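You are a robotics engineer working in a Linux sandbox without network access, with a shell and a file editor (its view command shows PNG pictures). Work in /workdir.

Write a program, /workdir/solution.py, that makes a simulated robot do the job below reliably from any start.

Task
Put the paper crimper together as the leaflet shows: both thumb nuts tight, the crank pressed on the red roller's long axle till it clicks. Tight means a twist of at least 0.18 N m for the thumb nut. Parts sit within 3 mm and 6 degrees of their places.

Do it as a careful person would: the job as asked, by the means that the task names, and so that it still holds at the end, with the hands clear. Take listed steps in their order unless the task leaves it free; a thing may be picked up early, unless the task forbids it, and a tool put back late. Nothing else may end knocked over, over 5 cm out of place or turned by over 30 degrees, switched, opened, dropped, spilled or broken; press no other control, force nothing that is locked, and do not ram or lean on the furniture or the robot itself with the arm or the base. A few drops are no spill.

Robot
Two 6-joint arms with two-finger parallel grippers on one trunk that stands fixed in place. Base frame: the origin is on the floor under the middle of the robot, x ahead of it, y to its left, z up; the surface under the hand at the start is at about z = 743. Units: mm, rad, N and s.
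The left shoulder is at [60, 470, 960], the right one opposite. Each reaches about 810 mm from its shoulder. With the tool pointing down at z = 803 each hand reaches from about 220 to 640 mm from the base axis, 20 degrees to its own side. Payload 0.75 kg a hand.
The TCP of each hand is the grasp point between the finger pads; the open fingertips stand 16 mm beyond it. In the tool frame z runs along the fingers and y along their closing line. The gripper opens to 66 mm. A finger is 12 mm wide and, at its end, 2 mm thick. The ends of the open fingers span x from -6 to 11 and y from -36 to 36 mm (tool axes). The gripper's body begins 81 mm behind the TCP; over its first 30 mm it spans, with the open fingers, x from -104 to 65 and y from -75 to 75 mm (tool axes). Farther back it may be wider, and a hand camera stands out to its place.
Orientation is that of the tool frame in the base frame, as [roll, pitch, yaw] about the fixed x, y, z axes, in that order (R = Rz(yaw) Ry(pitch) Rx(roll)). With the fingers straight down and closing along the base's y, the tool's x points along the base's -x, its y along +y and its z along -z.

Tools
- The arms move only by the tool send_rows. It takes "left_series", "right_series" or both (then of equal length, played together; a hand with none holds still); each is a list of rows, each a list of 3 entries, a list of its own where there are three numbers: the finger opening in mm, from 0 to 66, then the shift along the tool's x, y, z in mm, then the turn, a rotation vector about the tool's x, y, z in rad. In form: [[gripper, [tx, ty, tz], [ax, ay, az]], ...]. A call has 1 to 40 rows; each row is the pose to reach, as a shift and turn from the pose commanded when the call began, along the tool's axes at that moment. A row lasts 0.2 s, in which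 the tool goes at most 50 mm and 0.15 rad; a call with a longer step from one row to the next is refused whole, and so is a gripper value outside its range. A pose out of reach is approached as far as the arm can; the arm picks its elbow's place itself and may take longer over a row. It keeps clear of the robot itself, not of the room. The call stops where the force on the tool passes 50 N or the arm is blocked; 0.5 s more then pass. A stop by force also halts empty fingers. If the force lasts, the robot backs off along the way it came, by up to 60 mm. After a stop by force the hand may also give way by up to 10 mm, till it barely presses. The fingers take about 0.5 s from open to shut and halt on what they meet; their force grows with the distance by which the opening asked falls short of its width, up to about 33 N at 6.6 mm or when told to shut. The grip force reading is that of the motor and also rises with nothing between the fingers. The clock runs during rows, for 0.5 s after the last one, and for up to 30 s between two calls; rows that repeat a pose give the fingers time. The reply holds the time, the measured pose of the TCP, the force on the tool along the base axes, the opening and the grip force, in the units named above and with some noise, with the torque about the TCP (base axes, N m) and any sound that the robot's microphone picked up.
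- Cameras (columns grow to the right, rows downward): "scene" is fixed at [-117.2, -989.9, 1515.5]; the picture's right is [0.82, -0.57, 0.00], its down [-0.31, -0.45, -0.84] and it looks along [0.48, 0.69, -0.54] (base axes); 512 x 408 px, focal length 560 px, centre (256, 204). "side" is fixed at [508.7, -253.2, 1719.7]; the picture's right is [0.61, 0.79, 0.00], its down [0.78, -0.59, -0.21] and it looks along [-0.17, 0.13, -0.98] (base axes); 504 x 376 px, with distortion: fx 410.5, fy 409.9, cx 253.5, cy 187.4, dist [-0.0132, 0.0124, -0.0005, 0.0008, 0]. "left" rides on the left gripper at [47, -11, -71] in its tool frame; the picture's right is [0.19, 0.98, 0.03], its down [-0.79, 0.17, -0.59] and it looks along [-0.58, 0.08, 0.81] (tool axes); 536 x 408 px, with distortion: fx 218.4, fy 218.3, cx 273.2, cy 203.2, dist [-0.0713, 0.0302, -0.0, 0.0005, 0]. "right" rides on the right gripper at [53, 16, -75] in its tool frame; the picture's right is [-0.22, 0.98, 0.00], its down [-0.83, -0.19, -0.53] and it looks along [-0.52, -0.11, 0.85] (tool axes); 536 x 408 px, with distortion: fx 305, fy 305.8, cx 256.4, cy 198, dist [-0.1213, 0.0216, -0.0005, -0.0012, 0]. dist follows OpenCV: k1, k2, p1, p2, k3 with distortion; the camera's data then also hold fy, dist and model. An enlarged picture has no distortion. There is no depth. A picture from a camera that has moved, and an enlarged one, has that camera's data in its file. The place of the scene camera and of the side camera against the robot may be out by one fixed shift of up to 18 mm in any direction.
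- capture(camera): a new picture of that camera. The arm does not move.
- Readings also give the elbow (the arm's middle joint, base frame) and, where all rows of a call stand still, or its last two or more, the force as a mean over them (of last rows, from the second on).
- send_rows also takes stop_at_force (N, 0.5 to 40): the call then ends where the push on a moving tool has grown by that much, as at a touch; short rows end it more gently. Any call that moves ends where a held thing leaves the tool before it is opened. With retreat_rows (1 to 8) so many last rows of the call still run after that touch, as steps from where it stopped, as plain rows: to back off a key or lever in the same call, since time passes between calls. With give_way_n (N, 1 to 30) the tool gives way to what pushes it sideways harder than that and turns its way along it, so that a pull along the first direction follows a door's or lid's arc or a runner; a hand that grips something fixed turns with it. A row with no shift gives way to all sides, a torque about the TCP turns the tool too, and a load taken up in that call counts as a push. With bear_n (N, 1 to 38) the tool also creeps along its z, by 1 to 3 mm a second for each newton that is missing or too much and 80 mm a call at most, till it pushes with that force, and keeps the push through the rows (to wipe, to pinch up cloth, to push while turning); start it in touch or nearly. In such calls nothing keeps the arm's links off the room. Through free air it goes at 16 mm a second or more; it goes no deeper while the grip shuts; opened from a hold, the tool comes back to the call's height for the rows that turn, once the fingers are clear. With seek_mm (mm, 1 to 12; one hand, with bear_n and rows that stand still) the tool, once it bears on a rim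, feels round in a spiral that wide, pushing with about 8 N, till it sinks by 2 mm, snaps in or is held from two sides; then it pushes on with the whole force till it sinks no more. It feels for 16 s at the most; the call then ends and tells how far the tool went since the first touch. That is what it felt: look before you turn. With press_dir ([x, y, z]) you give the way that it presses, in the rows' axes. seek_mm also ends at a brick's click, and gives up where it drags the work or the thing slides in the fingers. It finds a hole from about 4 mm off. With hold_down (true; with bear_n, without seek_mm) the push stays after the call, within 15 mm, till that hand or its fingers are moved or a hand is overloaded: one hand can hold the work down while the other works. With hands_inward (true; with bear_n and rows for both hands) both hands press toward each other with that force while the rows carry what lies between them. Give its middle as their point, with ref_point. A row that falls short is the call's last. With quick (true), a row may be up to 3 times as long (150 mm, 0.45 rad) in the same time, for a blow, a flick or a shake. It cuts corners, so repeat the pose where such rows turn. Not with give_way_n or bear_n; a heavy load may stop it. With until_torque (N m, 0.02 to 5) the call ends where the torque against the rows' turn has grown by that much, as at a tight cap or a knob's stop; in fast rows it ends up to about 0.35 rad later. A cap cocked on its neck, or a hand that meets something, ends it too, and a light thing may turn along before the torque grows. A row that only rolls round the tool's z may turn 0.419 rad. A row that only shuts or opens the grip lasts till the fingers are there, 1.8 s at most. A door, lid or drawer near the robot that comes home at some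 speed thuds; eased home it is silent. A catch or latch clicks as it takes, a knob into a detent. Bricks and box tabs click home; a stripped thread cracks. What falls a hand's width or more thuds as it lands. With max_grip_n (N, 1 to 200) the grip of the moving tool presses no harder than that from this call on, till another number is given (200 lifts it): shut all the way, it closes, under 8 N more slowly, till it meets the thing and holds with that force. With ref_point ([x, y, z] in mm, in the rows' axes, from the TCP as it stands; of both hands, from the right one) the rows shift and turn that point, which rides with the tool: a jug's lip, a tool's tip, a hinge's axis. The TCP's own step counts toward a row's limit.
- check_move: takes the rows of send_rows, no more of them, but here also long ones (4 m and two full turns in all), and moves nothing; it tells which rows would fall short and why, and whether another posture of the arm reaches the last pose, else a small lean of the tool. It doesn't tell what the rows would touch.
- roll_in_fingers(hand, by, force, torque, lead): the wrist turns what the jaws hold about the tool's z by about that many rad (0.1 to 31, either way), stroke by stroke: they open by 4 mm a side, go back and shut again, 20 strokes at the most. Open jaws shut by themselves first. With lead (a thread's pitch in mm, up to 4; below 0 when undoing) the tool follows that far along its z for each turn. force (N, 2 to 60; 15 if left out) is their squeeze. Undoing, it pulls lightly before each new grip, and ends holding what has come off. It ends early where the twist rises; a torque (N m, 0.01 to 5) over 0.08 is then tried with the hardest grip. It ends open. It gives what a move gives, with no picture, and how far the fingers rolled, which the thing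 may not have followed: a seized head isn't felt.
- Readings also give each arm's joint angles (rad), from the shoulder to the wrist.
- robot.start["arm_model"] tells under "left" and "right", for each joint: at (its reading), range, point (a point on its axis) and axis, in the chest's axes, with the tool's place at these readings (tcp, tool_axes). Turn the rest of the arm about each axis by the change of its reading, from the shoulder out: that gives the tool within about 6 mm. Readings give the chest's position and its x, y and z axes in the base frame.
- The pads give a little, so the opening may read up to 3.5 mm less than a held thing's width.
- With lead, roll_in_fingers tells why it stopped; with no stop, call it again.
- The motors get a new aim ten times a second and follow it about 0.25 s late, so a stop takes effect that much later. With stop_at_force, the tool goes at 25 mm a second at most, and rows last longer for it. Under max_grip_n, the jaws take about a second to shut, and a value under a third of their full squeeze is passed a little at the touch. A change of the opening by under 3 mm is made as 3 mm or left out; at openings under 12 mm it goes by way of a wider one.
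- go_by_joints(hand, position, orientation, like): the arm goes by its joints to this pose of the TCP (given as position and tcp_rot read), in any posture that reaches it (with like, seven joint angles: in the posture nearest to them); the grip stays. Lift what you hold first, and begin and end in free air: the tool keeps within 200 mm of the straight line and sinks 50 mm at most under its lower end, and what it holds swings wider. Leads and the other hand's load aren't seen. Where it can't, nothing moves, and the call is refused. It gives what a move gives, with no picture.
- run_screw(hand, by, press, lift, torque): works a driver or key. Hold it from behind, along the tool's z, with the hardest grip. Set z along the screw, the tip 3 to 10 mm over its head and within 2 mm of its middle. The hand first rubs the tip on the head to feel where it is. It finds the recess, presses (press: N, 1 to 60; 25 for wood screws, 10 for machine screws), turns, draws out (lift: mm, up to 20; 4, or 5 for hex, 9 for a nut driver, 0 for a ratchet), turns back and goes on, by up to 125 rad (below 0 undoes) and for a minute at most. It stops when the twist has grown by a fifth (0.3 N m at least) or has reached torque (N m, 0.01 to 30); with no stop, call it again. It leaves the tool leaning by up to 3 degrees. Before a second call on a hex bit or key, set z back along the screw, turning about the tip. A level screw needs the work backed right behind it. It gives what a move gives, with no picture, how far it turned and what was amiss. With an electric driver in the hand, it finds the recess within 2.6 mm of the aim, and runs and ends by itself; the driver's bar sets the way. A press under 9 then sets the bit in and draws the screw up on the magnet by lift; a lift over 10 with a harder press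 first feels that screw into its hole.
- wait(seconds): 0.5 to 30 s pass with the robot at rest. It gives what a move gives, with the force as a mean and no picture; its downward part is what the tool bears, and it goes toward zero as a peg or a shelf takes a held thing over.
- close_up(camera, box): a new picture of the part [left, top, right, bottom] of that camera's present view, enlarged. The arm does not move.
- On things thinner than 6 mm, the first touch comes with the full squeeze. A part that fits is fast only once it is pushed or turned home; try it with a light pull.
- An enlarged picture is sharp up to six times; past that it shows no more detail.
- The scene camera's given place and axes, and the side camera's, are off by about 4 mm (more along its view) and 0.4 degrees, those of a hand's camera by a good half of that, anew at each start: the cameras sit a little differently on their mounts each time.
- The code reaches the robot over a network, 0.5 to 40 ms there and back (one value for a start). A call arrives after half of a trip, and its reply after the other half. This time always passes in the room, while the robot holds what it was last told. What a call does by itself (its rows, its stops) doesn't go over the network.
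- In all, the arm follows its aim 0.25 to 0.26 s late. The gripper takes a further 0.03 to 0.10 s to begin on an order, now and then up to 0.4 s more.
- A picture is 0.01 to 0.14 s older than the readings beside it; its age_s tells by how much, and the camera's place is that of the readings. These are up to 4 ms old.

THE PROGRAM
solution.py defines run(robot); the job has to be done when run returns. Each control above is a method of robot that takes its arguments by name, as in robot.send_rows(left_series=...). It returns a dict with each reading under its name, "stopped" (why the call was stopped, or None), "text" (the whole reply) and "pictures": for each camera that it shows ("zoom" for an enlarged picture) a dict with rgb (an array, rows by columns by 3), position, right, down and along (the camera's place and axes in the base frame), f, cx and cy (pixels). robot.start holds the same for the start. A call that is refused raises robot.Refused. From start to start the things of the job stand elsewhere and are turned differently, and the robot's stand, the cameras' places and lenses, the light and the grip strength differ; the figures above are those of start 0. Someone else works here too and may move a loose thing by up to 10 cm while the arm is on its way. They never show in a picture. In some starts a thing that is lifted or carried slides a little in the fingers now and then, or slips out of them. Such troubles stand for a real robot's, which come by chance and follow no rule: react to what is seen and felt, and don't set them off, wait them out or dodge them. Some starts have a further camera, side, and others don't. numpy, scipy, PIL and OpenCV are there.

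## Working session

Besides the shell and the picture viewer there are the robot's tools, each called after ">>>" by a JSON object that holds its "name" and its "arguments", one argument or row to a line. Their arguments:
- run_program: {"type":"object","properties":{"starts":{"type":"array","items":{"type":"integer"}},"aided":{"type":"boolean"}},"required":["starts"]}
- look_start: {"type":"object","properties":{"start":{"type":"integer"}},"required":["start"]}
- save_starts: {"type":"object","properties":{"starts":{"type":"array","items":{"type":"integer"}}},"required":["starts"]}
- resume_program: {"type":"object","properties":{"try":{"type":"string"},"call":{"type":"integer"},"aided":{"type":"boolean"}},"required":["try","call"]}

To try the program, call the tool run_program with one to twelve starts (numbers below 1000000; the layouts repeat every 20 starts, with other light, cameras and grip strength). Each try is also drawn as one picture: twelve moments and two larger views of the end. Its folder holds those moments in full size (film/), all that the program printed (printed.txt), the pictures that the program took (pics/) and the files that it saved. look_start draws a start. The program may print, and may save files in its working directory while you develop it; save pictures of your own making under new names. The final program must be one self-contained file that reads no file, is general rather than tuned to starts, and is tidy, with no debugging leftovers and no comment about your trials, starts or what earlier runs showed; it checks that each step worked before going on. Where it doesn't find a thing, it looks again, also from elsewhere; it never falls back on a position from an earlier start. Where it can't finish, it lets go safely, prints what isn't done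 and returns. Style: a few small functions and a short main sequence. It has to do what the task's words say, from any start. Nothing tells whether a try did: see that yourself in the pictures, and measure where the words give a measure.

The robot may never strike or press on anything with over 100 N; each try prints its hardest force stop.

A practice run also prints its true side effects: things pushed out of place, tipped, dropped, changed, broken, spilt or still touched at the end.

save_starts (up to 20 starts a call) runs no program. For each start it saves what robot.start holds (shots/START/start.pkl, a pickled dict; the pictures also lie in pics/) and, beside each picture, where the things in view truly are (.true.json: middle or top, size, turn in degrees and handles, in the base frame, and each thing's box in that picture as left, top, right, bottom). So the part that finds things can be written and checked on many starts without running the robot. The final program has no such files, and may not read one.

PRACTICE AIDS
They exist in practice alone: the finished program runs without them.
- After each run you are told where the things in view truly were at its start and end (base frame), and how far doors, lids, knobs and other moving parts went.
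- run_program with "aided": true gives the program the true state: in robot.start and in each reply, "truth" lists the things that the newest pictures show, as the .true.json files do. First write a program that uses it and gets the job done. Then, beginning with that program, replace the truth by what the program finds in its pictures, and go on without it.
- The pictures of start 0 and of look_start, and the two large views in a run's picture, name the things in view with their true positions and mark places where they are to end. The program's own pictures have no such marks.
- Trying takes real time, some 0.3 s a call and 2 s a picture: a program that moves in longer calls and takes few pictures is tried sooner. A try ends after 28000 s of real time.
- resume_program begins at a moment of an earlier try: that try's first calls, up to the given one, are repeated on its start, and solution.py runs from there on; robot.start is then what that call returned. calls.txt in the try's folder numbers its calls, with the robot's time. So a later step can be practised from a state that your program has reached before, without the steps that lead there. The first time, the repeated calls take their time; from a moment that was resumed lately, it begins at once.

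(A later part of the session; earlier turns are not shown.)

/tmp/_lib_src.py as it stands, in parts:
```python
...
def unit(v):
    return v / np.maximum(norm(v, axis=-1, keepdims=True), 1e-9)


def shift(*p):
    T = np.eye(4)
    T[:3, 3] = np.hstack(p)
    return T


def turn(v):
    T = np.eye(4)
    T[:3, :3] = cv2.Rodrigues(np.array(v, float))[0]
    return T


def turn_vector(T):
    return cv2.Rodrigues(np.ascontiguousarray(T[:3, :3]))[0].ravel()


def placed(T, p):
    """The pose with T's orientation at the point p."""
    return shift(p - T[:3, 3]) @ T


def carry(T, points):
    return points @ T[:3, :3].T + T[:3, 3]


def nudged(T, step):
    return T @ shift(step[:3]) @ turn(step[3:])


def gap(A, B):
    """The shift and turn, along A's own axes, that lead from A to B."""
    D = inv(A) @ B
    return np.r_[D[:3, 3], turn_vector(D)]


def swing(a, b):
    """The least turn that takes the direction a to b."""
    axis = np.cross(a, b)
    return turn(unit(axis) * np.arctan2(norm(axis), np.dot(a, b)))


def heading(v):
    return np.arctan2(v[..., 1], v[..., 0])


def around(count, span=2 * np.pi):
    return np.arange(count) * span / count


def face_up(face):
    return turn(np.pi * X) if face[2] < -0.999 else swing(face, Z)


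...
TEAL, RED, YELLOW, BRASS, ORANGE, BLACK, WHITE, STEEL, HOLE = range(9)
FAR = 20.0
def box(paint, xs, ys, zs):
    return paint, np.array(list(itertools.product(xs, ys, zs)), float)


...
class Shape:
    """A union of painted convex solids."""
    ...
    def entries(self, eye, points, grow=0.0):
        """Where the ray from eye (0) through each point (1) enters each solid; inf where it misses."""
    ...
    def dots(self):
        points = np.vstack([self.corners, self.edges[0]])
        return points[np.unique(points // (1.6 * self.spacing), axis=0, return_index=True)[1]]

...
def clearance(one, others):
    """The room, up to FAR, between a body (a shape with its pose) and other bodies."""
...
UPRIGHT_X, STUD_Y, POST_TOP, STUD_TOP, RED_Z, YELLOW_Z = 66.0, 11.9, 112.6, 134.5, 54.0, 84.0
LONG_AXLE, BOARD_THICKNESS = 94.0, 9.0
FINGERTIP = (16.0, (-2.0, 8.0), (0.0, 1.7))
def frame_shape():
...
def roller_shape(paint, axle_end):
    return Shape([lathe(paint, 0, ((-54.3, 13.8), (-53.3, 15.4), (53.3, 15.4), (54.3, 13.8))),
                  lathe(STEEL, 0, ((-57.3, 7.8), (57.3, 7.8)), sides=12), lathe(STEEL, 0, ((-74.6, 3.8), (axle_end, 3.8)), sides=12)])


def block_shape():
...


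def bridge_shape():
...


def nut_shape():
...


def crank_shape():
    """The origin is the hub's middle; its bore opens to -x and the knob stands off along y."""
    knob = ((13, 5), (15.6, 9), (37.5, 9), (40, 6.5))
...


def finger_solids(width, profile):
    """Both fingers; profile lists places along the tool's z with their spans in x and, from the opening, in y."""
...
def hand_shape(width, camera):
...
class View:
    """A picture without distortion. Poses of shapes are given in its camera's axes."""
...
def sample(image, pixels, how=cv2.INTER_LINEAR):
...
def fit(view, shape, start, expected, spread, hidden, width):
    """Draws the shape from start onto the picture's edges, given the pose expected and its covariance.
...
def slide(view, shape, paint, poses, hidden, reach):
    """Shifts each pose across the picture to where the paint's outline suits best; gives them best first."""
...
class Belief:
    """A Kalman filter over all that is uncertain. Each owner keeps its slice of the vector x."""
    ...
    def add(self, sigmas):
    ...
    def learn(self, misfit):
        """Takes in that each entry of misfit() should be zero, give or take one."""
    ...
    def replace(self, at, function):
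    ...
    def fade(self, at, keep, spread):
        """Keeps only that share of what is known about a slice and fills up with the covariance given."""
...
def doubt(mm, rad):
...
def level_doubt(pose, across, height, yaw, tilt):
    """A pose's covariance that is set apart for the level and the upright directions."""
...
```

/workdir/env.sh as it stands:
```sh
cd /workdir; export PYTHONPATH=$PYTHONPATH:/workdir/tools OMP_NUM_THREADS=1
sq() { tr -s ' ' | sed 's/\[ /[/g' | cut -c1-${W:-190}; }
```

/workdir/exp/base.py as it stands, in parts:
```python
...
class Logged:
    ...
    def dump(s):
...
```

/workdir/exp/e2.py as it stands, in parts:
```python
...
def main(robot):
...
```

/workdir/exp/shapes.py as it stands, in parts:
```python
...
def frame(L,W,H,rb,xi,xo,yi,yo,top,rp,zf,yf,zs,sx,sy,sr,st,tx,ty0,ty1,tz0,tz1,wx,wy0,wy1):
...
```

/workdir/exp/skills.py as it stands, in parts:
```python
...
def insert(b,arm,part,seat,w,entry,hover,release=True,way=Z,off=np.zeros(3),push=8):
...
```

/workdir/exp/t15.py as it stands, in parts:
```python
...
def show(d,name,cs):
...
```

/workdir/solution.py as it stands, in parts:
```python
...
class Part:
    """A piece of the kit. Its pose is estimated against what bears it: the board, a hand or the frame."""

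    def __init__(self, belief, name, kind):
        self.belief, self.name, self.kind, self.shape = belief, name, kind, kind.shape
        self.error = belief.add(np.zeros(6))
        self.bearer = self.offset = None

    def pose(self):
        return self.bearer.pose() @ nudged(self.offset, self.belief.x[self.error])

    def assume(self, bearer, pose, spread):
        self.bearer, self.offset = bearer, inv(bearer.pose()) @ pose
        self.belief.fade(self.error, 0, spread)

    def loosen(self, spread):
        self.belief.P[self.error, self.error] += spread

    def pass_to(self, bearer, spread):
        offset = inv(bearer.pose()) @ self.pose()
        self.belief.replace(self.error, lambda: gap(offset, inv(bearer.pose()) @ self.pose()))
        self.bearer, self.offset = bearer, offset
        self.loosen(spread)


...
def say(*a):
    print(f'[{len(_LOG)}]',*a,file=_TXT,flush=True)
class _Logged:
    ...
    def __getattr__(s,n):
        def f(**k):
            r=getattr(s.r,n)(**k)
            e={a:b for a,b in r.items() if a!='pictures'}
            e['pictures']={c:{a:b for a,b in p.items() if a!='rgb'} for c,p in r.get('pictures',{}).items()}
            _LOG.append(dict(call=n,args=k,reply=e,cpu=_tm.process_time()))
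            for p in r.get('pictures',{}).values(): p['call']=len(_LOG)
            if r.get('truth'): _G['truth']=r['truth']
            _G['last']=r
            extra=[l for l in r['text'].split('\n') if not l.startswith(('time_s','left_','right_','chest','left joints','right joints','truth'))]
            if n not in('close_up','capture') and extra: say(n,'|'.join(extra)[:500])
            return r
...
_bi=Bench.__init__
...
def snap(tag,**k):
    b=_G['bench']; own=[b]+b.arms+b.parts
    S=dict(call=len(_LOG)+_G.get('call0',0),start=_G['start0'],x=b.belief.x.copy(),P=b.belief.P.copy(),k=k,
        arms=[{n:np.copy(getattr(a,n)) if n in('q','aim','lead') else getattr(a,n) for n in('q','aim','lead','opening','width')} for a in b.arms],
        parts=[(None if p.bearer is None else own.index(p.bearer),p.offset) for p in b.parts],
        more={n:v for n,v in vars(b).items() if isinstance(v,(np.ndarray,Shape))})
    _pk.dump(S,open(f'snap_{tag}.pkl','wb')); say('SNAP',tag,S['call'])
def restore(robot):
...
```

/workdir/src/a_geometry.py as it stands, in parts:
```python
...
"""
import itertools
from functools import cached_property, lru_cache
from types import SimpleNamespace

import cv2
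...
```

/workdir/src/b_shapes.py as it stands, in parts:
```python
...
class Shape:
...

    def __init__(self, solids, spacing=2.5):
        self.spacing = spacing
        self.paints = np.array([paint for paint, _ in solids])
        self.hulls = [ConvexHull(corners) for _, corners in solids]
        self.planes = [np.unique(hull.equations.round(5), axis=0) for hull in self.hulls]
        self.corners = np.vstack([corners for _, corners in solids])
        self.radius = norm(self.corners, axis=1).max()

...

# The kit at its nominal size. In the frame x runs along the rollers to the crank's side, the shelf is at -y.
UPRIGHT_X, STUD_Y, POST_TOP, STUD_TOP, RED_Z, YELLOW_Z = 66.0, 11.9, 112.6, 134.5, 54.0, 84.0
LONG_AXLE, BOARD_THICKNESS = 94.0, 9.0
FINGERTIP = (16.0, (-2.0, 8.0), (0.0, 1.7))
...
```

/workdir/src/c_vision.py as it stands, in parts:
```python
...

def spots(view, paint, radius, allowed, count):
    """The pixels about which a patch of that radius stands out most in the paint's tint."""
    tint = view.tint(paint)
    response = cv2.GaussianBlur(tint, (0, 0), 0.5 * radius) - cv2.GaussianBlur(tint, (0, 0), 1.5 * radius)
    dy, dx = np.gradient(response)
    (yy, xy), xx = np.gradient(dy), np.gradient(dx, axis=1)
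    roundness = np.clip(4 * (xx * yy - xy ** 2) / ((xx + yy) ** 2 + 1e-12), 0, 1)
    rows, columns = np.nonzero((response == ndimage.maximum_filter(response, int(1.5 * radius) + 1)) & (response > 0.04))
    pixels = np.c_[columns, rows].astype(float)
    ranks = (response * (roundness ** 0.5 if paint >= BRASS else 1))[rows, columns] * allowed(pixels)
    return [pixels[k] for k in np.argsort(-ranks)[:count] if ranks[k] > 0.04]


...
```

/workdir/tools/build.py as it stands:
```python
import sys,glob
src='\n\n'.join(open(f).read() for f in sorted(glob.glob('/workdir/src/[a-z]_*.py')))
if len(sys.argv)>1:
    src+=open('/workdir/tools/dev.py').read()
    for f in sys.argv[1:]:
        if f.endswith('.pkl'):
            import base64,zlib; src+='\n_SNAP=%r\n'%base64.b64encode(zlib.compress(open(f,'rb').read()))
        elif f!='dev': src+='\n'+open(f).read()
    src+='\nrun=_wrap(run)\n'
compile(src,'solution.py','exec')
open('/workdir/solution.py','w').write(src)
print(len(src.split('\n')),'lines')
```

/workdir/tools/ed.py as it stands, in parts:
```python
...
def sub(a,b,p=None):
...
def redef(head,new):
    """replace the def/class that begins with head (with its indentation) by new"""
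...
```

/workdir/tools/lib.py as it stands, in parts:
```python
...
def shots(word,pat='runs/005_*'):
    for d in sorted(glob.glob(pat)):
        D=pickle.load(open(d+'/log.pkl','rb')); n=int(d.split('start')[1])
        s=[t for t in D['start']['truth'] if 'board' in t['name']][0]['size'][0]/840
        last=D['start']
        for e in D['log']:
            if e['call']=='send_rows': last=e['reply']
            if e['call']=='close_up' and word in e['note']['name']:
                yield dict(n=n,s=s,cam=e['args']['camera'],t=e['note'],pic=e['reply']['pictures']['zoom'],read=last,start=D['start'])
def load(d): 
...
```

View /workdir/view/a.png

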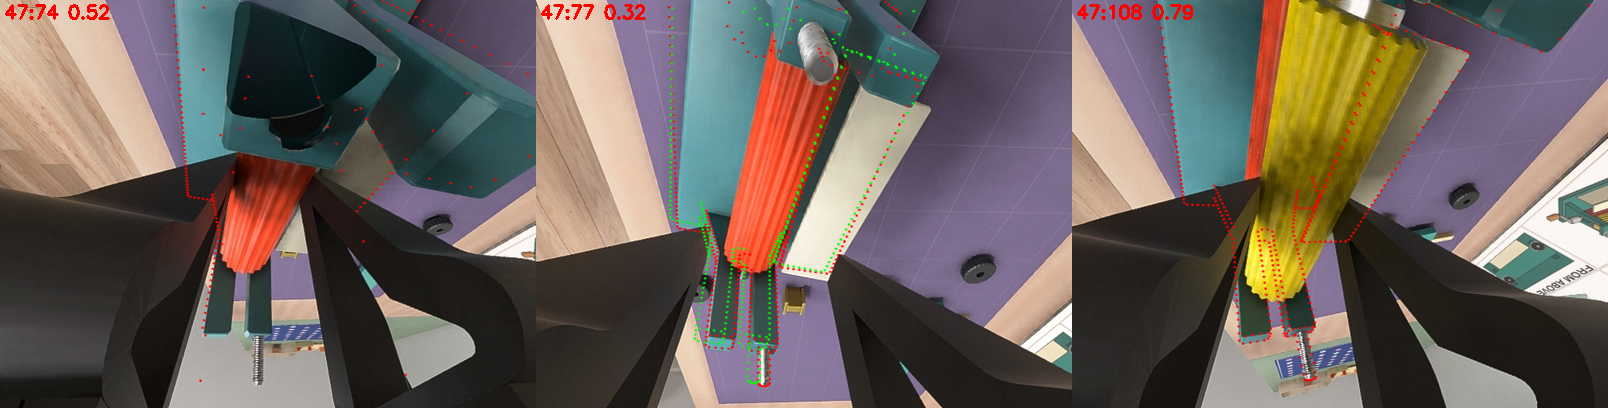

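```bash
. /workdir/env.sh; mkdir -p old && cp -r src old/src_ctx3 && python - <<'E'
from lib import *
D=load('runs/016_start47'); r=D['log'][35]['reply']; print({k:v for k,v in r.items() if not k.startswith(('left','right','chest','truth','text'))})
fs=[]
for d in sorted(glob.glob('shots/*')):
    S=pickle.load(open(d+'/start.pkl','rb')); fs.append([round(S['pictures'][n]['f']) for n in('left','right')]+[round(S[n+'_position'][2]) for n in('left','right')])
print(np.min(fs,0),np.max(fs,0))
E
cat > src/e_arm.py <<'E'
# -------------------------------------------------------------------------------------------------------- arms

OPEN = 66.0
PLAY = doubt(0.3, 0.002)
# A joint's aim has to lead it: to bear the arm's weight, to overcome friction, and to press with a torque.
WEIGHT = np.array([0, -12, 5, 0, -4, 0]) / 1000
FRICTION = np.array([2.6, 14, 6, 2.6, 3.5, 3.5]) / 1000
STIFFNESS = np.array([80, 400, 300, 100, 150, 8]) * 1000
FOREARM = Shape([box(BLACK, (-32, 32), (-32, 32), (0, 300))], 10)


class Mishap(Exception):
    """Something didn't go as planned."""


def pose_from(x, y, z, position):
    return placed(turn(turn_vector(np.c_[x, y, z])), np.array(position))


def camera_reading(picture):
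    return pose_from(picture["right"], picture["down"], picture["along"], picture["position"])


class Arm:
    """One arm. Joint angles are the motors' readings; poses are where the hand truly is, as far as that is known."""

    def __init__(self, robot, name, belief, sounds):
        self.robot, self.name, self.belief, self.sounds = robot, name, belief, sounds
        model = robot.start["arm_model"][name]
        points = np.array([*np.array(model["point"])[[1, 3, 5]], model["tcp"]])
        self.shoulder = points[0] + np.round(robot.start["chest position"])
        self.lengths = norm(np.diff(points, axis=0), axis=1)
        self.offsets = belief.add((0.015, 0.015, 0.025, 0.05, 0.05, 0.05))
        self.flex = belief.add((0.006, 0.006, 0.006))
        self.base = belief.add((3, 3, 3))
        self.mount_error = belief.add((2.5, 2.5, 2.5, 0.006, 0.006, 0.006))
        self.play = belief.add(np.sqrt(PLAY.diagonal()))
        self.q, self.opening, self.lead, self.gazes = np.zeros(6), OPEN, WEIGHT, []
        self.read(robot.start)
        self.aim, self.lens = self.q, robot.start["pictures"][name]
        self.mount = inv(self.links(self.q)[-1]) @ camera_reading(self.lens)
        self.home = self.solve(shift(self.shoulder + (240, 0, 110)) @ turn(np.pi * Y))

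    def links(self, q):
        """The poses of elbow and tool."""
        upper, fore, hand = self.lengths
        elbow = shift(self.shoulder) @ turn(q[0] * Z) @ turn(q[1] * Y) @ shift(upper * Z) @ turn(q[2] * Y)
        return elbow, elbow @ shift(fore * Z) @ turn(q[3] * Z) @ turn(q[4] * Y) @ shift(hand * Z) @ turn(q[5] * Z)

    def solve(self, tool):
        """The joint angles for a tool pose, or for a stack of them."""
        upper, fore, hand = self.lengths
        wrist = tool[..., :3, 3] - hand * tool[..., :3, 2] - self.shoulder
        bend = np.arccos(np.clip(((wrist ** 2).sum(-1) - upper ** 2 - fore ** 2) / (2 * upper * fore), -1, 1))
        pitch = np.arccos(unit(wrist)[..., 2]) + np.arctan2(upper * np.sin(bend), fore + upper * np.cos(bend))
        out = unit(wrist * (1, 1, 0))
        along, side = np.sin(pitch)[..., None] * out + np.cos(pitch)[..., None] * Z, np.cross(Z, out)
        R = np.stack([np.cross(side, along), side, along], -2) @ tool[..., :3, :3]
        return np.stack([heading(out), pitch - bend, bend, heading(R[..., 2]), np.arccos(np.clip(R[..., 2, 2], -1, 1)),
                         heading(R[..., 2, :] * (-1, 1, 1))], -1)

    def joint_errors(self, q):
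        loads = np.sin([q[1], q[1] + q[2], q[1] + q[2] + q[4]]) * self.belief.x[self.flex]
        return self.belief.x[self.offsets] + (0, loads[0], loads[1], 0, loads[2], 0)

    def pose(self, q=None):
        q, x = self.q if q is None else q, self.belief.x
        return nudged(shift(x[self.base]) @ self.links(q + self.joint_errors(q))[-1], x[self.play])

    def angles(self, pose):
        q = self.solve(nudged(shift(-self.belief.x[self.base]) @ pose, -self.belief.x[self.play]))
        return q - self.joint_errors(q - self.joint_errors(q))

    def strain(self, tools):
        """How awkward each of these tool poses is; infinite where the arm can't take it."""
        waist, lean, bend, twist, pitch, roll = np.moveaxis(self.solve(tools) - self.belief.x[self.offsets], -1, 0)
        tilt = np.arccos(np.clip(-tools[..., 2, 2], -1, 1))
        able = (abs(waist) < 2) & (abs(lean) < 1.36) & (bend > 0.45) & (bend < 2.5) & (abs(twist) < 1.2) & (tilt < 0.87)
        able &= (pitch > 0.45) & (pitch < np.where(abs(roll) > 2.1, 1.65, 2.05)) & (abs(roll) < 2.9)
        return np.where(able, (tilt / 0.5) ** 2 + (np.maximum(0.85 - bend, 0) / 0.3) ** 2 + (roll / 2.9) ** 4, np.inf)

    def eye(self):
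        """The camera's pose in the tool's axes."""
        return nudged(self.mount, self.belief.x[self.mount_error])

    def camera(self):
        return self.pose() @ self.eye()

    def hand(self, width):
        return hand_shape(round(width), tuple(gap(np.eye(4), self.mount)))

    def bodies(self, tool, width):
        return [(self.hand(width), tool), (FOREARM, self.links(self.solve(tool))[0])]

    def note(self, tool):
        q = self.solve(tool)
        self.belief.fade(self.play, np.exp(-norm(q - self.q) / 0.7), PLAY)
        self.q = q

    def read(self, reply):
        roll, pitch, yaw = reply[self.name + "_tcp_rot"]
        self.note(shift(reply[self.name + "_position"]) @ turn(yaw * Z) @ turn(pitch * Y) @ turn(roll * X))
        self.width, self.force, self.moment = (reply[f"{self.name}_{key}"] for key in ("gripper_width", "force", "moment"))
        self.sounds += re.findall("snap|pop", str(reply.get("heard")))
        return reply

    def zoom(self, points):
        """A close-up that takes in these points, given in the camera's axes."""
        size, (k1, k2, *_) = np.array(self.lens["rgb"].shape[1::-1]), self.lens.get("dist", (0, 0))
        flat = points[:, :2] / np.maximum(points[:, 2:], 1)
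        r2 = np.minimum((flat ** 2).sum(1, keepdims=True), 2)
        pixels = np.clip((self.lens["cx"], self.lens["cy"]) + self.lens["f"] * flat * (1 + k1 * r2 + k2 * r2 ** 2), 0, size)
        half = size * max((np.ptp(pixels, axis=0) / size).max(), 1 / 6) / 2
        middle = np.clip((pixels.min(0) + pixels.max(0)) / 2, half, size - half)
        corners = np.r_[middle - half, middle + half].round().astype(int).tolist()
        picture = self.robot.close_up(camera=self.name, box=corners)["pictures"]["zoom"]
        self.note(camera_reading(picture) @ inv(self.mount))
        return View(picture)

    def send(self, aims, **options):
        """Plays a list of joint aims as rows; tells whether one of the options ended them early."""
        for first in range(0, len(aims), 40):
            back = inv(self.links(self.aim)[-1])
            steps = [back @ self.links(q)[-1] for q in aims[first:first + 40]]
            rows = [[float(self.opening), T[:3, 3].tolist(), turn_vector(T).tolist()] for T in steps]
            reply = self.read(self.robot.send_rows(**{self.name + "_series": rows}, **options))
            stop = reply["stopped"] or ("out of reach" if "out of reach" in reply["text"] else None)
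            self.aim = self.q if stop else aims[first + len(rows) - 1]
            if stop and (not options or "left the tool" in stop):
                raise Mishap(f"the {self.name} arm stopped: {stop}")
            if stop:
                return True
        return False

    def rows_between(self, start, end, pace=1.0):
        """Joint aims from start to end, short enough for one row each."""
        tools = [self.links(q)[-1] for q in np.linspace(start, end, 6)]
        steps = np.array([gap(A, B) for A, B in zip(tools, tools[1:])])
        count = 5 * max(norm(steps[:, :3], axis=1).max() / 44, norm(steps[:, 3:], axis=1).max() / 0.14) / pace
        return list(np.linspace(start, end, int(count) + 2)[1:])

    def move(self, *stops, pace=1.0):
        """Leads the aim straight through these joint angles."""
        stops = [self.aim, *stops]
        rows = [q for start, end in zip(stops, stops[1:]) for q in self.rows_between(start, end, pace)]
        self.send(rows + rows[-1:])

    def glide(self, pose, pace=0.2, free=True):
        """Goes straight to a pose, allowing for the joints' friction. In free air it learns the lead that this takes."""
        now, start = self.pose(), self.q
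        way = gap(now, pose)
        count = int(max(norm(way[:3]) / 44, norm(way[3:]) / 0.14) / pace) + 1
        path = np.unwrap([self.angles(nudged(now, way * share)) for share in np.linspace(0, 1, count + 1)], axis=0)
        senses = np.tanh(np.gradient(path, axis=0) * count / 0.0005)
        aims = path + self.lead + FRICTION * senses
        self.send(self.rows_between(self.aim, aims[0]) + list(aims[1:]))
        if free:
            followed = np.clip((self.q - start) * senses[-1] / 0.002, 0.3, 1)
            self.lead = self.lead + 0.6 * followed * (path[-1] - self.q)

    def press(self, force):
        """Presses with that force on what the hand touches."""
        slopes = [(self.pose(self.q + 1e-4 * joint) - self.pose())[:3, 3] / 1e-4 for joint in np.eye(6)]
        torques = np.dot(slopes, force)
        self.move(self.q + WEIGHT + torques / STIFFNESS + FRICTION * np.tanh(torques / 1000), pace=0.2)

    def roll(self, angle, step=0.4, **options):
        turns = np.linspace(0, angle, int(abs(angle) / step) + 2)[1:]
        return self.send([self.aim + (0, 0, 0, 0, 0, a) for a in turns], **options)

    def grip(self, opening):
        self.opening = opening
        self.send([self.aim] * 2)

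    def go_home(self):
        """Goes to the home pose by an absolute command, after which the aim is known exactly."""
        self.move(self.home)
        position = self.links(self.home)[-1][:3, 3].tolist()
        self.read(self.robot.go_by_joints(hand=self.name, position=position, orientation=[np.pi, 0, np.pi],
                                          like=np.insert(self.home, 2, 0).tolist()))
E
cat > src/f_parts.py <<'E'
# ------------------------------------------------------------------------------------------------------- parts


@dataclass(eq=False)
class Kind:
    """What is known about a sort of part, at the kit's nominal size."""
    shape: Shape
    paint: int                  # It is spotted by a patch of this paint,
    patch: float                # of this radius,
    heart: tuple = (0, 0, 0)    # about this point.
    faces: tuple = (Z,)         # It lies with one of these directions up,
    yaws: tuple = (0,)          # and looks different at each of these yaws.
    spin: int = None            # It is round about this axis.
    trust: float = 0.3          # Its model's edges count this much.
    holds: tuple = ()           # It is gripped at a point, along a closing line, over a width,
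    depth: float = 6            # with the fingertips this far past the point.
    seats: tuple = ()           # It belongs at one of these poses in the frame,
    way: tuple = (0, 0, 1)      # comes in from this side,
    entry: float = 0            # and first meets the frame this far from its seat,
    lean: tuple = (0, 0, 1)     # while the hand leans to this side.


def turned(pose, axis, count):
    return [pose @ turn(angle * axis) for angle in around(count)]


ROLLER_HOLDS = [((x, 0, 0), Y, 30) for x in (0, -10, 10)]
FRAME = Kind(frame_shape(), TEAL, 45, (0, 0, 30), yaws=around(24), trust=1,
             holds=[((x, 0, 66), Y, 36.6) for x in (-UPRIGHT_X, UPRIGHT_X)])
RED_ROLLER = Kind(roller_shape(RED, 94), RED, 18, yaws=around(24), spin=0, trust=0.15, holds=ROLLER_HOLDS, depth=7,
                  seats=turned(shift(RED_Z * Z), X, 30), entry=POST_TOP + 4 - RED_Z, lean=(0, 1, 0))
YELLOW_ROLLER = Kind(roller_shape(YELLOW, 74.6), YELLOW, 18, yaws=around(12, np.pi), spin=0, trust=0.15,
                     holds=ROLLER_HOLDS[:1], depth=7, entry=POST_TOP + 4 - YELLOW_Z,
                     seats=[T for end in turned(shift(YELLOW_Z * Z), Z, 2) for T in turned(end, X, 30)])
BLOCK = Kind(block_shape(), BRASS, 11, faces=(Z, X, Y, -Z, -X, -Y), yaws=around(16), trust=0.7,
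             holds=[((0, 0, 8), X, 18.5), ((0, 0, 3), Y, 17.7), ((0, 0, 0), Z, 24.4)],
             seats=turned(shift(UPRIGHT_X, 0, POST_TOP - 12.15), Z, 2), entry=24.4)
BRIDGE = Kind(bridge_shape(), TEAL, 25, yaws=around(16, np.pi), holds=[((0, 0, 0), Y, 40)], depth=7,
              seats=turned(shift((POST_TOP + 4.1) * Z), Z, 2), entry=STUD_TOP - POST_TOP)
NUT = Kind(nut_shape(), BLACK, 13, faces=(Z, -Z), spin=2, holds=[((0, 0, 2), T[:3, 0], 26) for T in turned(np.eye(4), Z, 12)[:6]],
           seats=turned(shift(UPRIGHT_X, STUD_Y, BRIDGE_TOP + THREAD + 7), Z, 12), entry=STUD_TOP - BRIDGE_TOP - THREAD)
CRANK = Kind(crank_shape(), ORANGE, 11, (26, 34, 0), (Z, -Z), around(16), trust=0.2, holds=[((-4.5, 0, 0), Y, 18)], depth=4.5,
             seats=turned(shift(88, 0, RED_Z), X, 24), way=(1, 0, 0), entry=16.5, lean=(0.7, 0, 0))


class Part:
    """A piece of the kit. Its pose is estimated against what bears it: the board, a hand or the frame."""

    def __init__(self, belief, board, name, kind):
        self.belief, self.name, self.kind, self.shape = belief, name, kind, kind.shape
        self.error = belief.add(np.zeros(6))
        self.found, self.bearer, self.offset = False, board, np.eye(4)

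    def pose(self):
        return self.bearer.pose() @ nudged(self.offset, self.belief.x[self.error])

    def assume(self, bearer, pose, spread):
        self.found, self.bearer, self.offset = True, bearer, inv(bearer.pose()) @ pose
        self.belief.fade(self.error, 0, spread)

    def loosen(self, spread):
        self.belief.P[self.error, self.error] += spread

    def pass_to(self, bearer, spread):
        offset = inv(bearer.pose()) @ self.pose()
        self.belief.replace(self.error, lambda: gap(offset, inv(bearer.pose()) @ self.pose()))
        self.bearer, self.offset = bearer, offset
        self.loosen(spread)


# ------------------------------------------------------------------------------------------------------- board

CELL = 2.5
GRID = np.moveaxis(np.mgrid[100:850:CELL, -750:750:CELL, 0:1], 0, -1)[:, :, 0]
STAND = Shape([box(BLACK, (-100, 172), (-650, 650), (600, 835))], 30)
TABLE = Shape([box(BLACK, (0, 1000), (-900, 900), (-100, 0))], 300)
LEAFLET = Shape([(WHITE, np.array([(x + 0.65 * z, y, z) for x in (20, 300) for y in (-380, 380) for z in (0, 275)]))], 15)


def cells(points):
    """The column and row of the grid under each point."""
    return ((points - GRID[0, 0]) / CELL)[..., 1::-1]


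class Board:
    """The purple board: its height, its outline and where it is bare. The leaflet leans behind its far edge."""

    def __init__(self, belief):
        self.belief, self.height = belief, belief.add((8,))
        self.bare = np.zeros(GRID.shape[:2], bool)
        self.inside = np.zeros(GRID.shape[:2])
        self.far_edge = shift(440 * X)

    def pose(self):
        return shift(0, 0, 750 + self.belief.x[self.height])

    def walls(self):
        return [(STAND, np.eye(4)), (LEAFLET, self.pose() @ self.far_edge)]

    def note(self, above, visible):
        """Takes in a picture that is laid out on the grid."""
        r, g, b = np.moveaxis(above.logs, 2, 0)
        purple = visible & (b - g > 0.15) & (b - r > 0) & (r - g > -0.25 * (b - g))
        self.bare |= ndimage.binary_erosion(purple)
        patches, count = ndimage.label(ndimage.binary_dilation(ndimage.binary_opening(self.bare, iterations=3), iterations=2))
        if count:
            largest = patches == np.bincount(patches[patches > 0]).argmax()
            corners = cv2.boxPoints(cv2.minAreaRect(np.float32(GRID[largest][:, :2]))).astype(float)
            yaw = (heading(corners[1] - corners[0]) + np.pi / 4) % (np.pi / 2) - np.pi / 4
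            middle = shift(corners.mean(0), 0) @ turn(yaw * Z)
            half = abs(carry(inv(middle), np.r_[corners[0], 0]))
            self.inside = (half - abs(carry(inv(middle), GRID)))[..., :2].min(-1)
            if half[0] > 140 and half[1] > 250:
                self.far_edge = middle @ shift(half[0] * X)
E
cat > src/g_bench.py <<'E'
# ------------------------------------------------------------------------------------------------------- bench


class Bench:
    """All that is known about the work place."""

    def __init__(self, robot):
        self.robot, self.belief, self.sounds = robot, Belief(), []
        self.arms = [Arm(robot, name, self.belief, self.sounds) for name in ("left", "right")]
        self.size, self.board = self.belief.add((0.025,)), Board(self.belief)
        kinds = {"frame": FRAME, "red roller": RED_ROLLER, "yellow roller": YELLOW_ROLLER, "bridge": BRIDGE, "crank": CRANK,
                 "first block": BLOCK, "second block": BLOCK, "first nut": NUT, "second nut": NUT}
        self.parts = [Part(self.belief, self.board, *item) for item in kinds.items()]
        self.frame, self.red, self.yellow, self.bridge, self.crank = self.parts[:5]
        self.blocks, self.nuts = self.parts[5:7], self.parts[7:]

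    def other(self, arm):
        return self.arms[arm is self.arms[0]]

    def arm_for(self, point):
        return min(self.arms, key=lambda arm: norm(point - arm.shoulder))

    def scale(self):
        return 0.96 + self.belief.x[self.size][0]

    def sized(self, pose):
        return pose @ np.diag([self.scale()] * 3 + [1])

    def seen_from(self, arm, pose):
        """A pose in the camera's axes, measured in the kit's own millimetres."""
        T = inv(arm.camera()) @ pose
        return placed(T, T[:3, 3] / self.scale())

    def bodies(self, *but):
        parts = [(part.shape, self.sized(part.pose())) for part in self.parts if part.found and part not in but]
        return parts + [body for arm in self.arms if arm not in but for body in arm.bodies(arm.pose(), arm.width)]

    def cover(self, arm, *but):
        """A test of which points, as seen_from gives them, lie behind something."""
        camera, bodies = self.sized(arm.camera()), self.bodies(*but)
        return lambda points: behind(bodies, camera[:3, 3], carry(camera, points))

    def free_room(self, part, overhang=0):
        """How far each cell of the grid is from the board's edge and from anything on it but this part."""
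        free = np.uint8((self.board.bare | (self.board.inside < 12)) & (self.board.inside > -overhang))
        for shape, pose in self.bodies(part, *self.arms):
            cv2.fillConvexPoly(free, cv2.convexHull(np.int32(cells(carry(pose, shape.corners)).round())), 0)
        return CELL * ndimage.distance_transform_edt(free)

    def take_in(self, relative, found, expected, spread, trust=1.0):
        """Learns from a fit of the pose relative() that began with this expectation."""
        values, axes = np.linalg.eigh(found.information)
        weights = axes.T[values > 1e-4] * np.sqrt(values[values > 1e-4, None])
        pull = np.linalg.pinv(weights.T) @ np.linalg.solve(spread, gap(expected, found.pose))
        self.belief.learn(lambda: trust ** 0.5 * (weights @ gap(found.pose, relative()) - pull))

    def calibrate(self, arm):
        """Learns from the fingertips how the camera sits on its hand; tells whether they showed well enough."""
        def relative():
            return inv(arm.eye())
        tips = Shape(finger_solids(arm.width, (FINGERTIP, (-24, (-16.2, 15.9), (4.0, 19.8)))), 1.0)
        expected, spread = relative(), self.belief.spread(relative)
        view = arm.zoom(carry(expected, box(BLACK, (-15, 20), (-45, 45), (-12, 22))[1]))
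        found = fit(view, tips, expected, expected, spread, lambda points: carry(arm.eye(), points)[:, 2] < -18, 10)
        if found.met > 0.6:
            found.information = inv(inv(found.information) + doubt(0.2, 0.006))
            self.take_in(relative, found, expected, spread)
        return found.met > 0.6

    def track(self, arm, part):
        """Measures a part near where it is believed to be. Tells whether it is there, or None if that doesn't show."""
        def relative():
            return self.seen_from(arm, part.pose())
        expected, tight, hidden = relative(), self.belief.spread(relative), self.cover(arm, part)
        slack = level_doubt(part.pose(), 4, 1, 0.1, 0.01) if part.bearer is self.board else doubt(3, 0.08)
        blur, px = np.sqrt(np.trace(tight[:3, :3]) / 3), 1 / norm(expected[:3, 3])
        corners = carry(expected, part.shape.corners)
        view = arm.zoom(np.vstack([corners + (2 * blur + 10) * side for side in (X, -X, Y, -Y)]))
        px *= view.f
        starts = [(expected, 0.6 * blur + 0.4), (expected, 0.6 * blur + 1.6)]
        starts += [(T, 1.5) for _, T in slide(view, part.shape, part.kind.paint, [expected], hidden, (2.5 * blur + 8) * px)]
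        fits = [fit(view, part.shape, T, expected, tight + slack, hidden, width * px) for T, width in starts]
        found = fits[np.argmax([found.met - 0.04 * k for k, found in enumerate(fits)])]
        if found.met < 0.48 or found.shown < 0.08:
            return False if fits[0].shown > 0.15 else None
        if part.kind.spin is not None:
            found.information[3 + part.kind.spin] = found.information[:, 3 + part.kind.spin] = 0
        off, information = gap(expected, found.pose), part.kind.trust * found.information
        if off @ np.linalg.solve(np.eye(6) + information @ tight, information @ off) > 25:
            part.loosen(slack + np.outer(off, off))
        self.take_in(relative, found, expected, tight + slack, part.kind.trust)
        return True

    def examine(self, arm, part, point):
        """The best fit of a part that lies in any way with its heart near the point."""
        kind, camera, hidden = part.kind, arm.camera(), self.cover(arm, part)
        middle = self.seen_from(arm, shift(point))[:3, 3]
        span = norm(part.shape.corners - kind.heart, axis=1).max()
        view = arm.zoom(middle + (1.2 * span + 15) * np.array([X, -X, Y, -Y]))
        px = view.f / middle[2]
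        poses = [self.seen_from(arm, shift(point) @ turn(yaw * Z) @ face_up(face)) @ shift(-np.array(kind.heart))
                 for face in kind.faces[:4] for yaw in kind.yaws]
        reach = px * (0.5 * span if kind.paint < BRASS else 10)
        fits = [fit(view, part.shape, T, T, level_doubt(camera @ T, 15, 10, 0.3, 0.04), hidden, 0.05 * span * px + 1)
                for _, T in slide(view, part.shape, kind.paint, poses, hidden, reach)[:len(poses) // 4 + 2]]
        return max(fits, key=lambda found: found.met, default=SimpleNamespace(met=0))

    def adopt(self, arm, part, found):
        """Takes a part to lie as that fit shows it."""
        pose = self.resting(part, arm.camera() @ placed(found.pose, found.pose[:3, 3] * self.scale()))
        height, tilt = (0.2, 0.002) if part is self.frame else (5, 0.04)
        part.assume(self.board, pose, level_doubt(pose, 50, height, 0.5, tilt))
        self.take_in(lambda: self.seen_from(arm, part.pose()), found, found.pose, np.eye(6), part.kind.trust)

    def resting(self, part, pose):
        """The nearest pose in which the part lies flat on the board."""
        face = max(part.kind.faces, key=lambda face: pose[2, :3] @ face)
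        pose = placed(swing(pose[:3, :3] @ face, Z) @ pose, pose[:3, 3])
        pose[2, 3] = self.board.pose()[2, 3] - self.scale() * (part.shape.corners @ face).min()
        return pose
E
cat > src/h_moving.py <<'E'
# ------------------------------------------------------------------------------------------- moving and looking


def room(arm, tool, width, scene, load=()):
    """The room round an arm at that tool pose, and round its load (shapes with their poses against the tool)."""
    bodies = arm.bodies(tool, width) + [(shape, tool @ pose) for shape, pose in load]
    return min(clearance(body, scene) for body in bodies)


def route(bench, arm, goal):
    """Joint angles by which the arm gets to goal, raised as far as it takes to pass clear of everything."""
    held = [part for part in bench.parts if part.bearer is arm]
    load = [(part.shape, inv(arm.pose()) @ bench.sized(part.pose())) for part in held]
    scene = bench.bodies(arm, *held) + bench.board.walls() + [(TABLE, bench.board.pose())]
    width, best = max(arm.width, arm.opening), (-np.inf, None)
    for rises in sorted(itertools.product((0, 0.1, 0.22, 0.4), repeat=2), key=sum):
        stops = [q + rise * np.array([0, -1, 0, 0, 0.7, 0]) for q, rise in zip((arm.q, goal), rises)]
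        stops = [np.minimum(q, (9, 9, 9, 9, max(end[4], 1.6), 9)) for q, end in zip(stops, (arm.q, goal))]
        path = [q for a, b in zip([arm.q] + stops, stops + [goal]) for q in arm.rows_between(a, b, 0.5)]
        tools, least = [arm.pose(q) for q in [arm.q] + path], FAR
        for tool in tools:
            from_ends = min(norm(gap(tool, end) * (1, 1, 1, 100, 100, 100)) for end in (tools[0], tools[-1]))
            least = min(least, room(arm, tool, width, scene, load) + max(0, 12 - 0.3 * from_ends))
            if least <= best[0] + 1:
                break
        else:
            best = least, [q for q, rise in zip(stops, rises) if rise] + [goal]
        if best[0] > 17:
            break
    return best[1]


def travel(bench, arm, pose, alone=True):
    """Takes the hand to a pose through free air, as a rule with the other arm out of the way."""
    if alone:
        park(bench, bench.other(arm))
    arm.lead = WEIGHT
    arm.move(*[q + WEIGHT for q in route(bench, arm, arm.angles(pose))], pace=1 if arm.opening else 0.7)


def park(bench, arm):
    if norm(arm.q - arm.home) > 0.1:
        arm.move(*route(bench, arm, arm.home))


def viewpoints(arm, target, distance):
    """Lines of sight to a target, as poses, and for each the tool poses that look along it past the fingertips."""
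    eye = arm.mount[:3, 3]
    lens = inv(placed(swing(Z, unit(np.array([-28, -eye[1], 100]))), eye))
    sights = np.array([shift(target) @ turn(side * Z) @ turn((np.pi - slant) * Y) @ shift(-(distance + more) * Z)
                       for more in (0, 70, 160, 300) for slant in (0.1, 0.35, 0.6, 0.85, 1.1) for side in around(12)])
    return sights, sights[:, None] @ np.array(turned(np.eye(4), Z, 12)) @ lens


def gaze(bench, arm, points, distance, slant, *but):
    """Brings a camera to where it sees the points well, about at that slant, in another way than it looked lately."""
    sights, tools = viewpoints(arm, points.mean(0), distance)
    things = bench.bodies(*bench.arms, *but)
    costs = 5 * np.array([behind(things, eye, points).mean() for eye in sights[:, :3, 3]])
    costs += 4 * (np.arccos(-sights[:, 2, 2]) - slant) ** 2 + norm(sights[:, :3, 3] - points.mean(0), axis=1) / 120
    costs = costs[:, None] + 0.4 * arm.strain(tools)
    for earlier in arm.gazes[-4:]:
        near = np.exp(-(norm(tools[..., :3, 3] - earlier[:3, 3], axis=-1) / (0.5 * distance)) ** 2)
        costs += near * (1.2 + 0.8 * tools[..., :3, 0] @ earlier[:3, 0])
    floor = bench.board.pose() @ shift((15 if bench.frame.found else 150) * Z)
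    scene = bench.bodies(*bench.arms) + bench.board.walls() + [(TABLE, floor)]
    arm.gazes.append(cheapest(tools, costs, lambda tool: room(arm, tool, OPEN, scene) >= FAR, "place to look from"))
    arm.opening = OPEN
    travel(bench, arm, arm.gazes[-1])


def cheapest(options, costs, suits, what):
    for k in zip(*np.unravel_index(np.argsort(costs, None), costs.shape)):
        if np.isfinite(costs[k]) and suits(options[k]):
            return options[k]
    raise Mishap(f"there is no {what}")


def look_at(bench, part, arm=None):
    """Looks at a part from a new side; tells whether it is about where it is believed to be."""
    arm = arm or bench.arm_for(part.pose()[:3, 3])
    points = carry(bench.sized(part.pose()), part.shape.dots[::8])
    gaze(bench, arm, points, 150 + 0.8 * part.shape.radius, 0.5, part)
    return bench.track(arm, part)


def scan(bench, arm, least):
    """Takes in a camera's whole view: the bare board, and the missing parts whose outline is met at least so well."""
    view = arm.zoom(np.array([[-9, -9, 1], [9, 9, 1]]))
    points = carry(bench.board.pose(), GRID + 6 * Z)
    seen = carry(inv(bench.sized(arm.camera())), points)
    above = View({"rgb": sample(view.rgb, view.pixels(seen)) - 15, "f": 1, "cx": 0, "cy": 0})

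    def visible():
        found = view.holds(view.pixels(seen))
        found[found] = ~bench.cover(arm)(seen[found])
        return found
    bench.board.note(above, visible())
    for part in [part for part in bench.parts if not part.found]:
        allowed = ndimage.binary_erosion(visible(), iterations=3) & (bench.board.inside > -60)
        for row, column in spots(above, part.kind.paint, part.kind.patch / CELL, allowed, 3):
            found = bench.examine(arm, part, points[row, column])
            if found.met > least and found.shown > 0.6:
                bench.adopt(arm, part, found)
                break


def search(bench, parts, first=(), least_views=0):
    """Looks over the board, beginning at the first points, until these parts are found."""
    lookouts = [(x, side * y) for side in (1, -1) for x, y in ((330, 330), (500, 300), (500, 80), (330, 80))]
    for k, point in enumerate([*first, *lookouts * 3]):
        if k >= least_views and all(part.found for part in parts):
            return
        target = carry(bench.board.pose(), np.r_[point[:2], 0])
        arm = bench.arm_for(target)
        gaze(bench, arm, target + 40 * np.array([X, -X, Y, -Y]), 340, 0.2)
        scan(bench, arm, 0.66 if k < len(first) + len(lookouts) else 0.55)
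    raise Mishap("not found: " + ", ".join(part.name for part in parts if not part.found))


def survey(bench):
    """Finds all parts, and learns each arm's errors by looking at the frame from several sides."""
    for arm in bench.arms:
        arm.go_home()
    calibrated = {arm: bench.calibrate(arm) for arm in bench.arms}
    for arm in bench.arms:
        scan(bench, arm, 0.7)
    search(bench, [bench.frame], [(420, -60)])
    for arm in sorted(bench.arms, key=lambda arm: norm(arm.shoulder - bench.frame.pose()[:3, 3])):
        for _ in range(3):
            look_at(bench, bench.frame, arm)
            calibrated[arm] = calibrated[arm] or bench.calibrate(arm)
    bench.board.bare[:] = False
    search(bench, bench.parts, least_views=8)
E
rm src/i_planning.py
python - <<'E'
from ed import *
sub("import itertools\n","import itertools\nimport re\nfrom dataclasses import dataclass\n")
sub("LONG_AXLE, BOARD_THICKNESS = 94.0, 9.0","BRIDGE_TOP, THREAD = 120.8, 5.8")
sub('''

# The kit at its nominal''','''

def behind(bodies, eye, points):
    """Which of the points some body hides from the eye."""
    found = np.zeros(len(points), bool)
    for shape, pose in bodies:
        start, ends = carry(inv(pose), eye), carry(inv(pose), points)
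        near = norm(np.cross(unit(ends - start), start), axis=1) < shape.radius + 2
        if near.any():
            found[near] |= (abs(shape.entries(start, ends[near], 1.0) - 0.52) < 0.48).any(1)
    return found


# The kit at its nominal''')
redef('def spots','''
def spots(view, paint, radius, allowed, count):
    """The rows and columns about which a patch of that radius stands out most in the paint's tint."""
    tint = view.tint(paint)
    response = cv2.GaussianBlur(tint, (0, 0), 0.5 * radius) - cv2.GaussianBlur(tint, (0, 0), 1.5 * radius)
    dy, dx = np.gradient(response)
    (yy, xy), xx = np.gradient(dy), np.gradient(dx, axis=1)
    roundness = np.clip(4 * (xx * yy - xy ** 2) / ((xx + yy) ** 2 + 1e-12), 0, 1)
    ranks = response * (roundness ** 0.5 if paint >= BRASS else 1)
    peaks = (response == ndimage.maximum_filter(response, int(1.5 * radius) + 1)) & (ranks > 0.04) & allowed
    return np.argwhere(peaks)[np.argsort(-ranks[peaks])[:count]]
''')
E
cat > tools/dev.py <<'E'


# ---- development logging
import pickle as _pk, time as _tm, traceback as _tb, builtins as _bi
np.set_printoptions(precision=1, suppress=True, linewidth=200, legacy='1.25')
_LOG=[]; _FITS=[]; _TXT=open('log.txt','w'); _G={}; DEG=np.array([1,1,1,57.3,57.3,57.3])
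def say(*a):
    _bi.print(f'[{len(_LOG)}]',*a,file=_TXT,flush=True)
def print(*a): say('PRINT',*a); _bi.print(*a)
class _Logged:
    def __init__(s,robot): s.r=robot; s.start=robot.start; s.Refused=robot.Refused
    def __getattr__(s,n):
        def f(**k):
            r=getattr(s.r,n)(**k)
            e={a:b for a,b in r.items() if a!='pictures'}
            e['pictures']={c:{a:b for a,b in p.items() if a!='rgb'} for c,p in r.get('pictures',{}).items()}
            _LOG.append(dict(call=n,args=k,reply=e,cpu=_tm.process_time()))
            for p in r.get('pictures',{}).values(): p['call']=len(_LOG)
            if r.get('truth'): _G['truth']=r['truth']
            _G['last']=r
            extra=[l for l in r['text'].split('\n') if not l.startswith(('time_s','left_','right_','chest','left joints','right joints','truth','stops so far'))]
            if n not in('close_up','capture') and extra: say('TEXT','|'.join(extra).replace('; the commanded pose is now the measured one','*')[:300])
            return r
        return f
def _around(owner,name):
    def deco(g):
        f=owner[name] if isinstance(owner,dict) else getattr(owner,name)
        h=lambda *a,**k: g(f,*a,**k)
        owner.__setitem__(name,h) if isinstance(owner,dict) else setattr(owner,name,h)
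    return deco if (name in owner if isinstance(owner,dict) else hasattr(owner,name)) else (lambda g:None)
@_around(View,'__init__')
def _(f,s,p): f(s,p); s.call=p.get('call')
@_around(globals(),'fit')
def _(f0,view,shape,start,expected,spread,hidden,width):
    f=f0(view,shape,start,expected,spread,hidden,width)
    b=_G.get('bench'); name=next((p.name for p in b.parts if p.shape is shape),'other') if b else '?'
    f.rec=dict(call=view.call,name=name,start=start,expected=expected,spread=spread,pose=f.pose,met=f.met,shown=f.shown,width=width,bodies=getattr(hidden,'bodies',[]),used=False,cam=getattr(hidden,'cam',None))
    _FITS.append(f.rec); _G['fit']=f
    return f
@_around(Bench,'cover')
def _(f,s,arm,*but):
    h=f(s,arm,*but); h.cam=cam=s.sized(arm.camera())
    h.bodies=[(p.name,inv(s.sized(p.pose()))@cam) for p in s.parts if p.found and p not in but]+[(round(a.width),inv(a.pose())@cam) for a in s.arms if a not in but]
    return h
@_around(Bench,'__init__')
def _(f,s,robot): _G['bench']=s; f(s,robot); s.left,s.right=s.arms
@_around(Bench,'take_in')
def _(f,s,relative,found,expected,spread,trust=1):
    found.rec['used']=True; off=gap(relative(),found.pose); tight=s.belief.spread(relative); I=trust*found.information
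    chi=off@np.linalg.solve(np.eye(6)+I@tight,I@off); found.rec['chi']=chi
    f(s,relative,found,expected,spread,trust)
    say(f" saw {found.rec['name'].replace('first ','')} met {found.met:.2f} shown {found.shown:.2f} chi {chi:.0f} off",off*DEG)
@_around(Bench,'track')
def _(f,s,arm,part,*a,**k):
    n=len(_FITS); ok=f(s,arm,part,*a,**k)
    if not ok: say(f" MISSED {ok} {part.name} by {arm.name}",[f"{r['met']:.2f}/{r['shown']:.2f}" for r in _FITS[n:]])
    return ok
@_around(Bench,'examine')
def _(f,s,arm,part,point,*a):
    r=f(s,arm,part,point,*a); _G.setdefault('exams',[]).append(dict(name=part.name,point=point,rec=getattr(r,'rec',None)))
    say(' examine',part.name,point.round(),f"{r.met:.2f} {getattr(r,'shown',0):.2f}"); return r
@_around(Arm,'send')
def _(f,s,aims,**k):
    a0,q0=s.aim.copy(),s.q.copy()
    try: return f(s,aims,**k)
    finally:
        b=_G['bench']; _LOG[-1]['move']=dict(arm=s.name,a0=a0,q0=q0,aims=np.array(aims),q=s.q.copy(),tool=s.pose(),lead=s.lead,parts={p.name:(p.pose(),getattr(p.bearer,'name','board')) for p in b.parts if p.found})
def truth(word,near=None):
    c=[t for t in _G.get('truth',[]) if word in t['name']]
    return min(c,key=lambda t:0 if near is None else norm(np.array(t['centre'])-near)) if c else None
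def snap(tag,**k):
    b=_G['bench']; own=[b.board]+b.arms+b.parts
    S=dict(call=len(_LOG)+_G.get('call0',0),start=_G['start0'],x=b.belief.x.copy(),P=b.belief.P.copy(),k=k,sounds=list(b.sounds),
        arms=[{n:getattr(a,n) for n in('q','aim','lead','opening','width','gazes')} for a in b.arms],
        parts=[(own.index(p.bearer),p.offset,p.found) for p in b.parts],
        board={n:(v.astype(np.float32) if v.size>99 and v.dtype==float else v) for n,v in vars(b.board).items() if isinstance(v,np.ndarray)})
    import zlib; open(f'snap_{tag}.pkl','wb').write(zlib.compress(_pk.dumps(S))); say('SNAP',tag,S['call'])
def restore(robot,data=None):
    import base64,zlib
    S=_pk.loads(zlib.decompress(data or base64.b64decode(_SNAP))); robot.start=_G['start0']=S['start']; _G['call0']=S['call']
    b=Bench(robot); own=[b.board]+b.arms+b.parts; b.belief.x,b.belief.P=S['x'],S['P']; b.sounds+=S['sounds']
    for a,v in zip(b.arms,S['arms']): vars(a).update(v)
    for p,(k,o,f) in zip(b.parts,S['parts']): p.bearer,p.offset,p.found=own[k],o,f
    vars(b.board).update(S['board']); return b,S['k']
def _wrap(main):
    def run(robot):
        _G['truth']=robot.start.get('truth',[]); _G['start0']={**robot.start,'pictures':{c:{**p,'rgb':np.zeros(p['rgb'].shape[:2]+(1,),np.uint8)} for c,p in robot.start.get('pictures',{}).items()}}
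        try: main(_Logged(robot))
        except Exception: say(_tb.format_exc()); _bi.print('EXC',_tb.format_exc()[-90:])
        finally:
            say('cpu',_tm.process_time())
            st={a:b for a,b in robot.start.items() if a!='pictures'}; st['pictures']={c:{a:b for a,b in p.items() if a!='rgb'} for c,p in robot.start['pictures'].items()}
            _pk.dump(dict(start=st,log=_LOG,fits=_FITS,extra=_G.get('extra'),exams=_G.get('exams')),open('log.pkl','wb'))
    return run
E
python - <<'E'
from ed import *
sub("base64.b64encode(zlib.compress(open(f,'rb').read()))","base64.b64encode(open(f,'rb').read())",'tools/build.py')
E
cat > exp/e10.py <<'E'
def run(robot):
    b=Bench(robot)
    try: survey(b)
    finally: snap('survey')
    for p in b.blocks+b.nuts+[b.crank]:
        look_at(b,p); arm=b.arm_for(p.pose()[:3,3]); b.examine(arm,p,carry(b.sized(p.pose()),np.array(p.kind.heart)))
    snap('close')
E
python tools/build.py exp/e10.py
```

```text
{'stopped': 'stopped in row 2 (left hand): it sank and bears again, or is held from two sides; the commanded pose is now the measured one', 'time_s': 428.3, 'the left tool went since the first touch': [-0.6, -14.7, 1.0], 'heard': 'snap', 'stopped in row 2 (left hand)': 'it sank and bears again, or is held from two sides; the commanded pose is now the measured one', 'pictures': {}}
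[216 236 968 962] [ 285  307 1094 1102]
1120 lines
```

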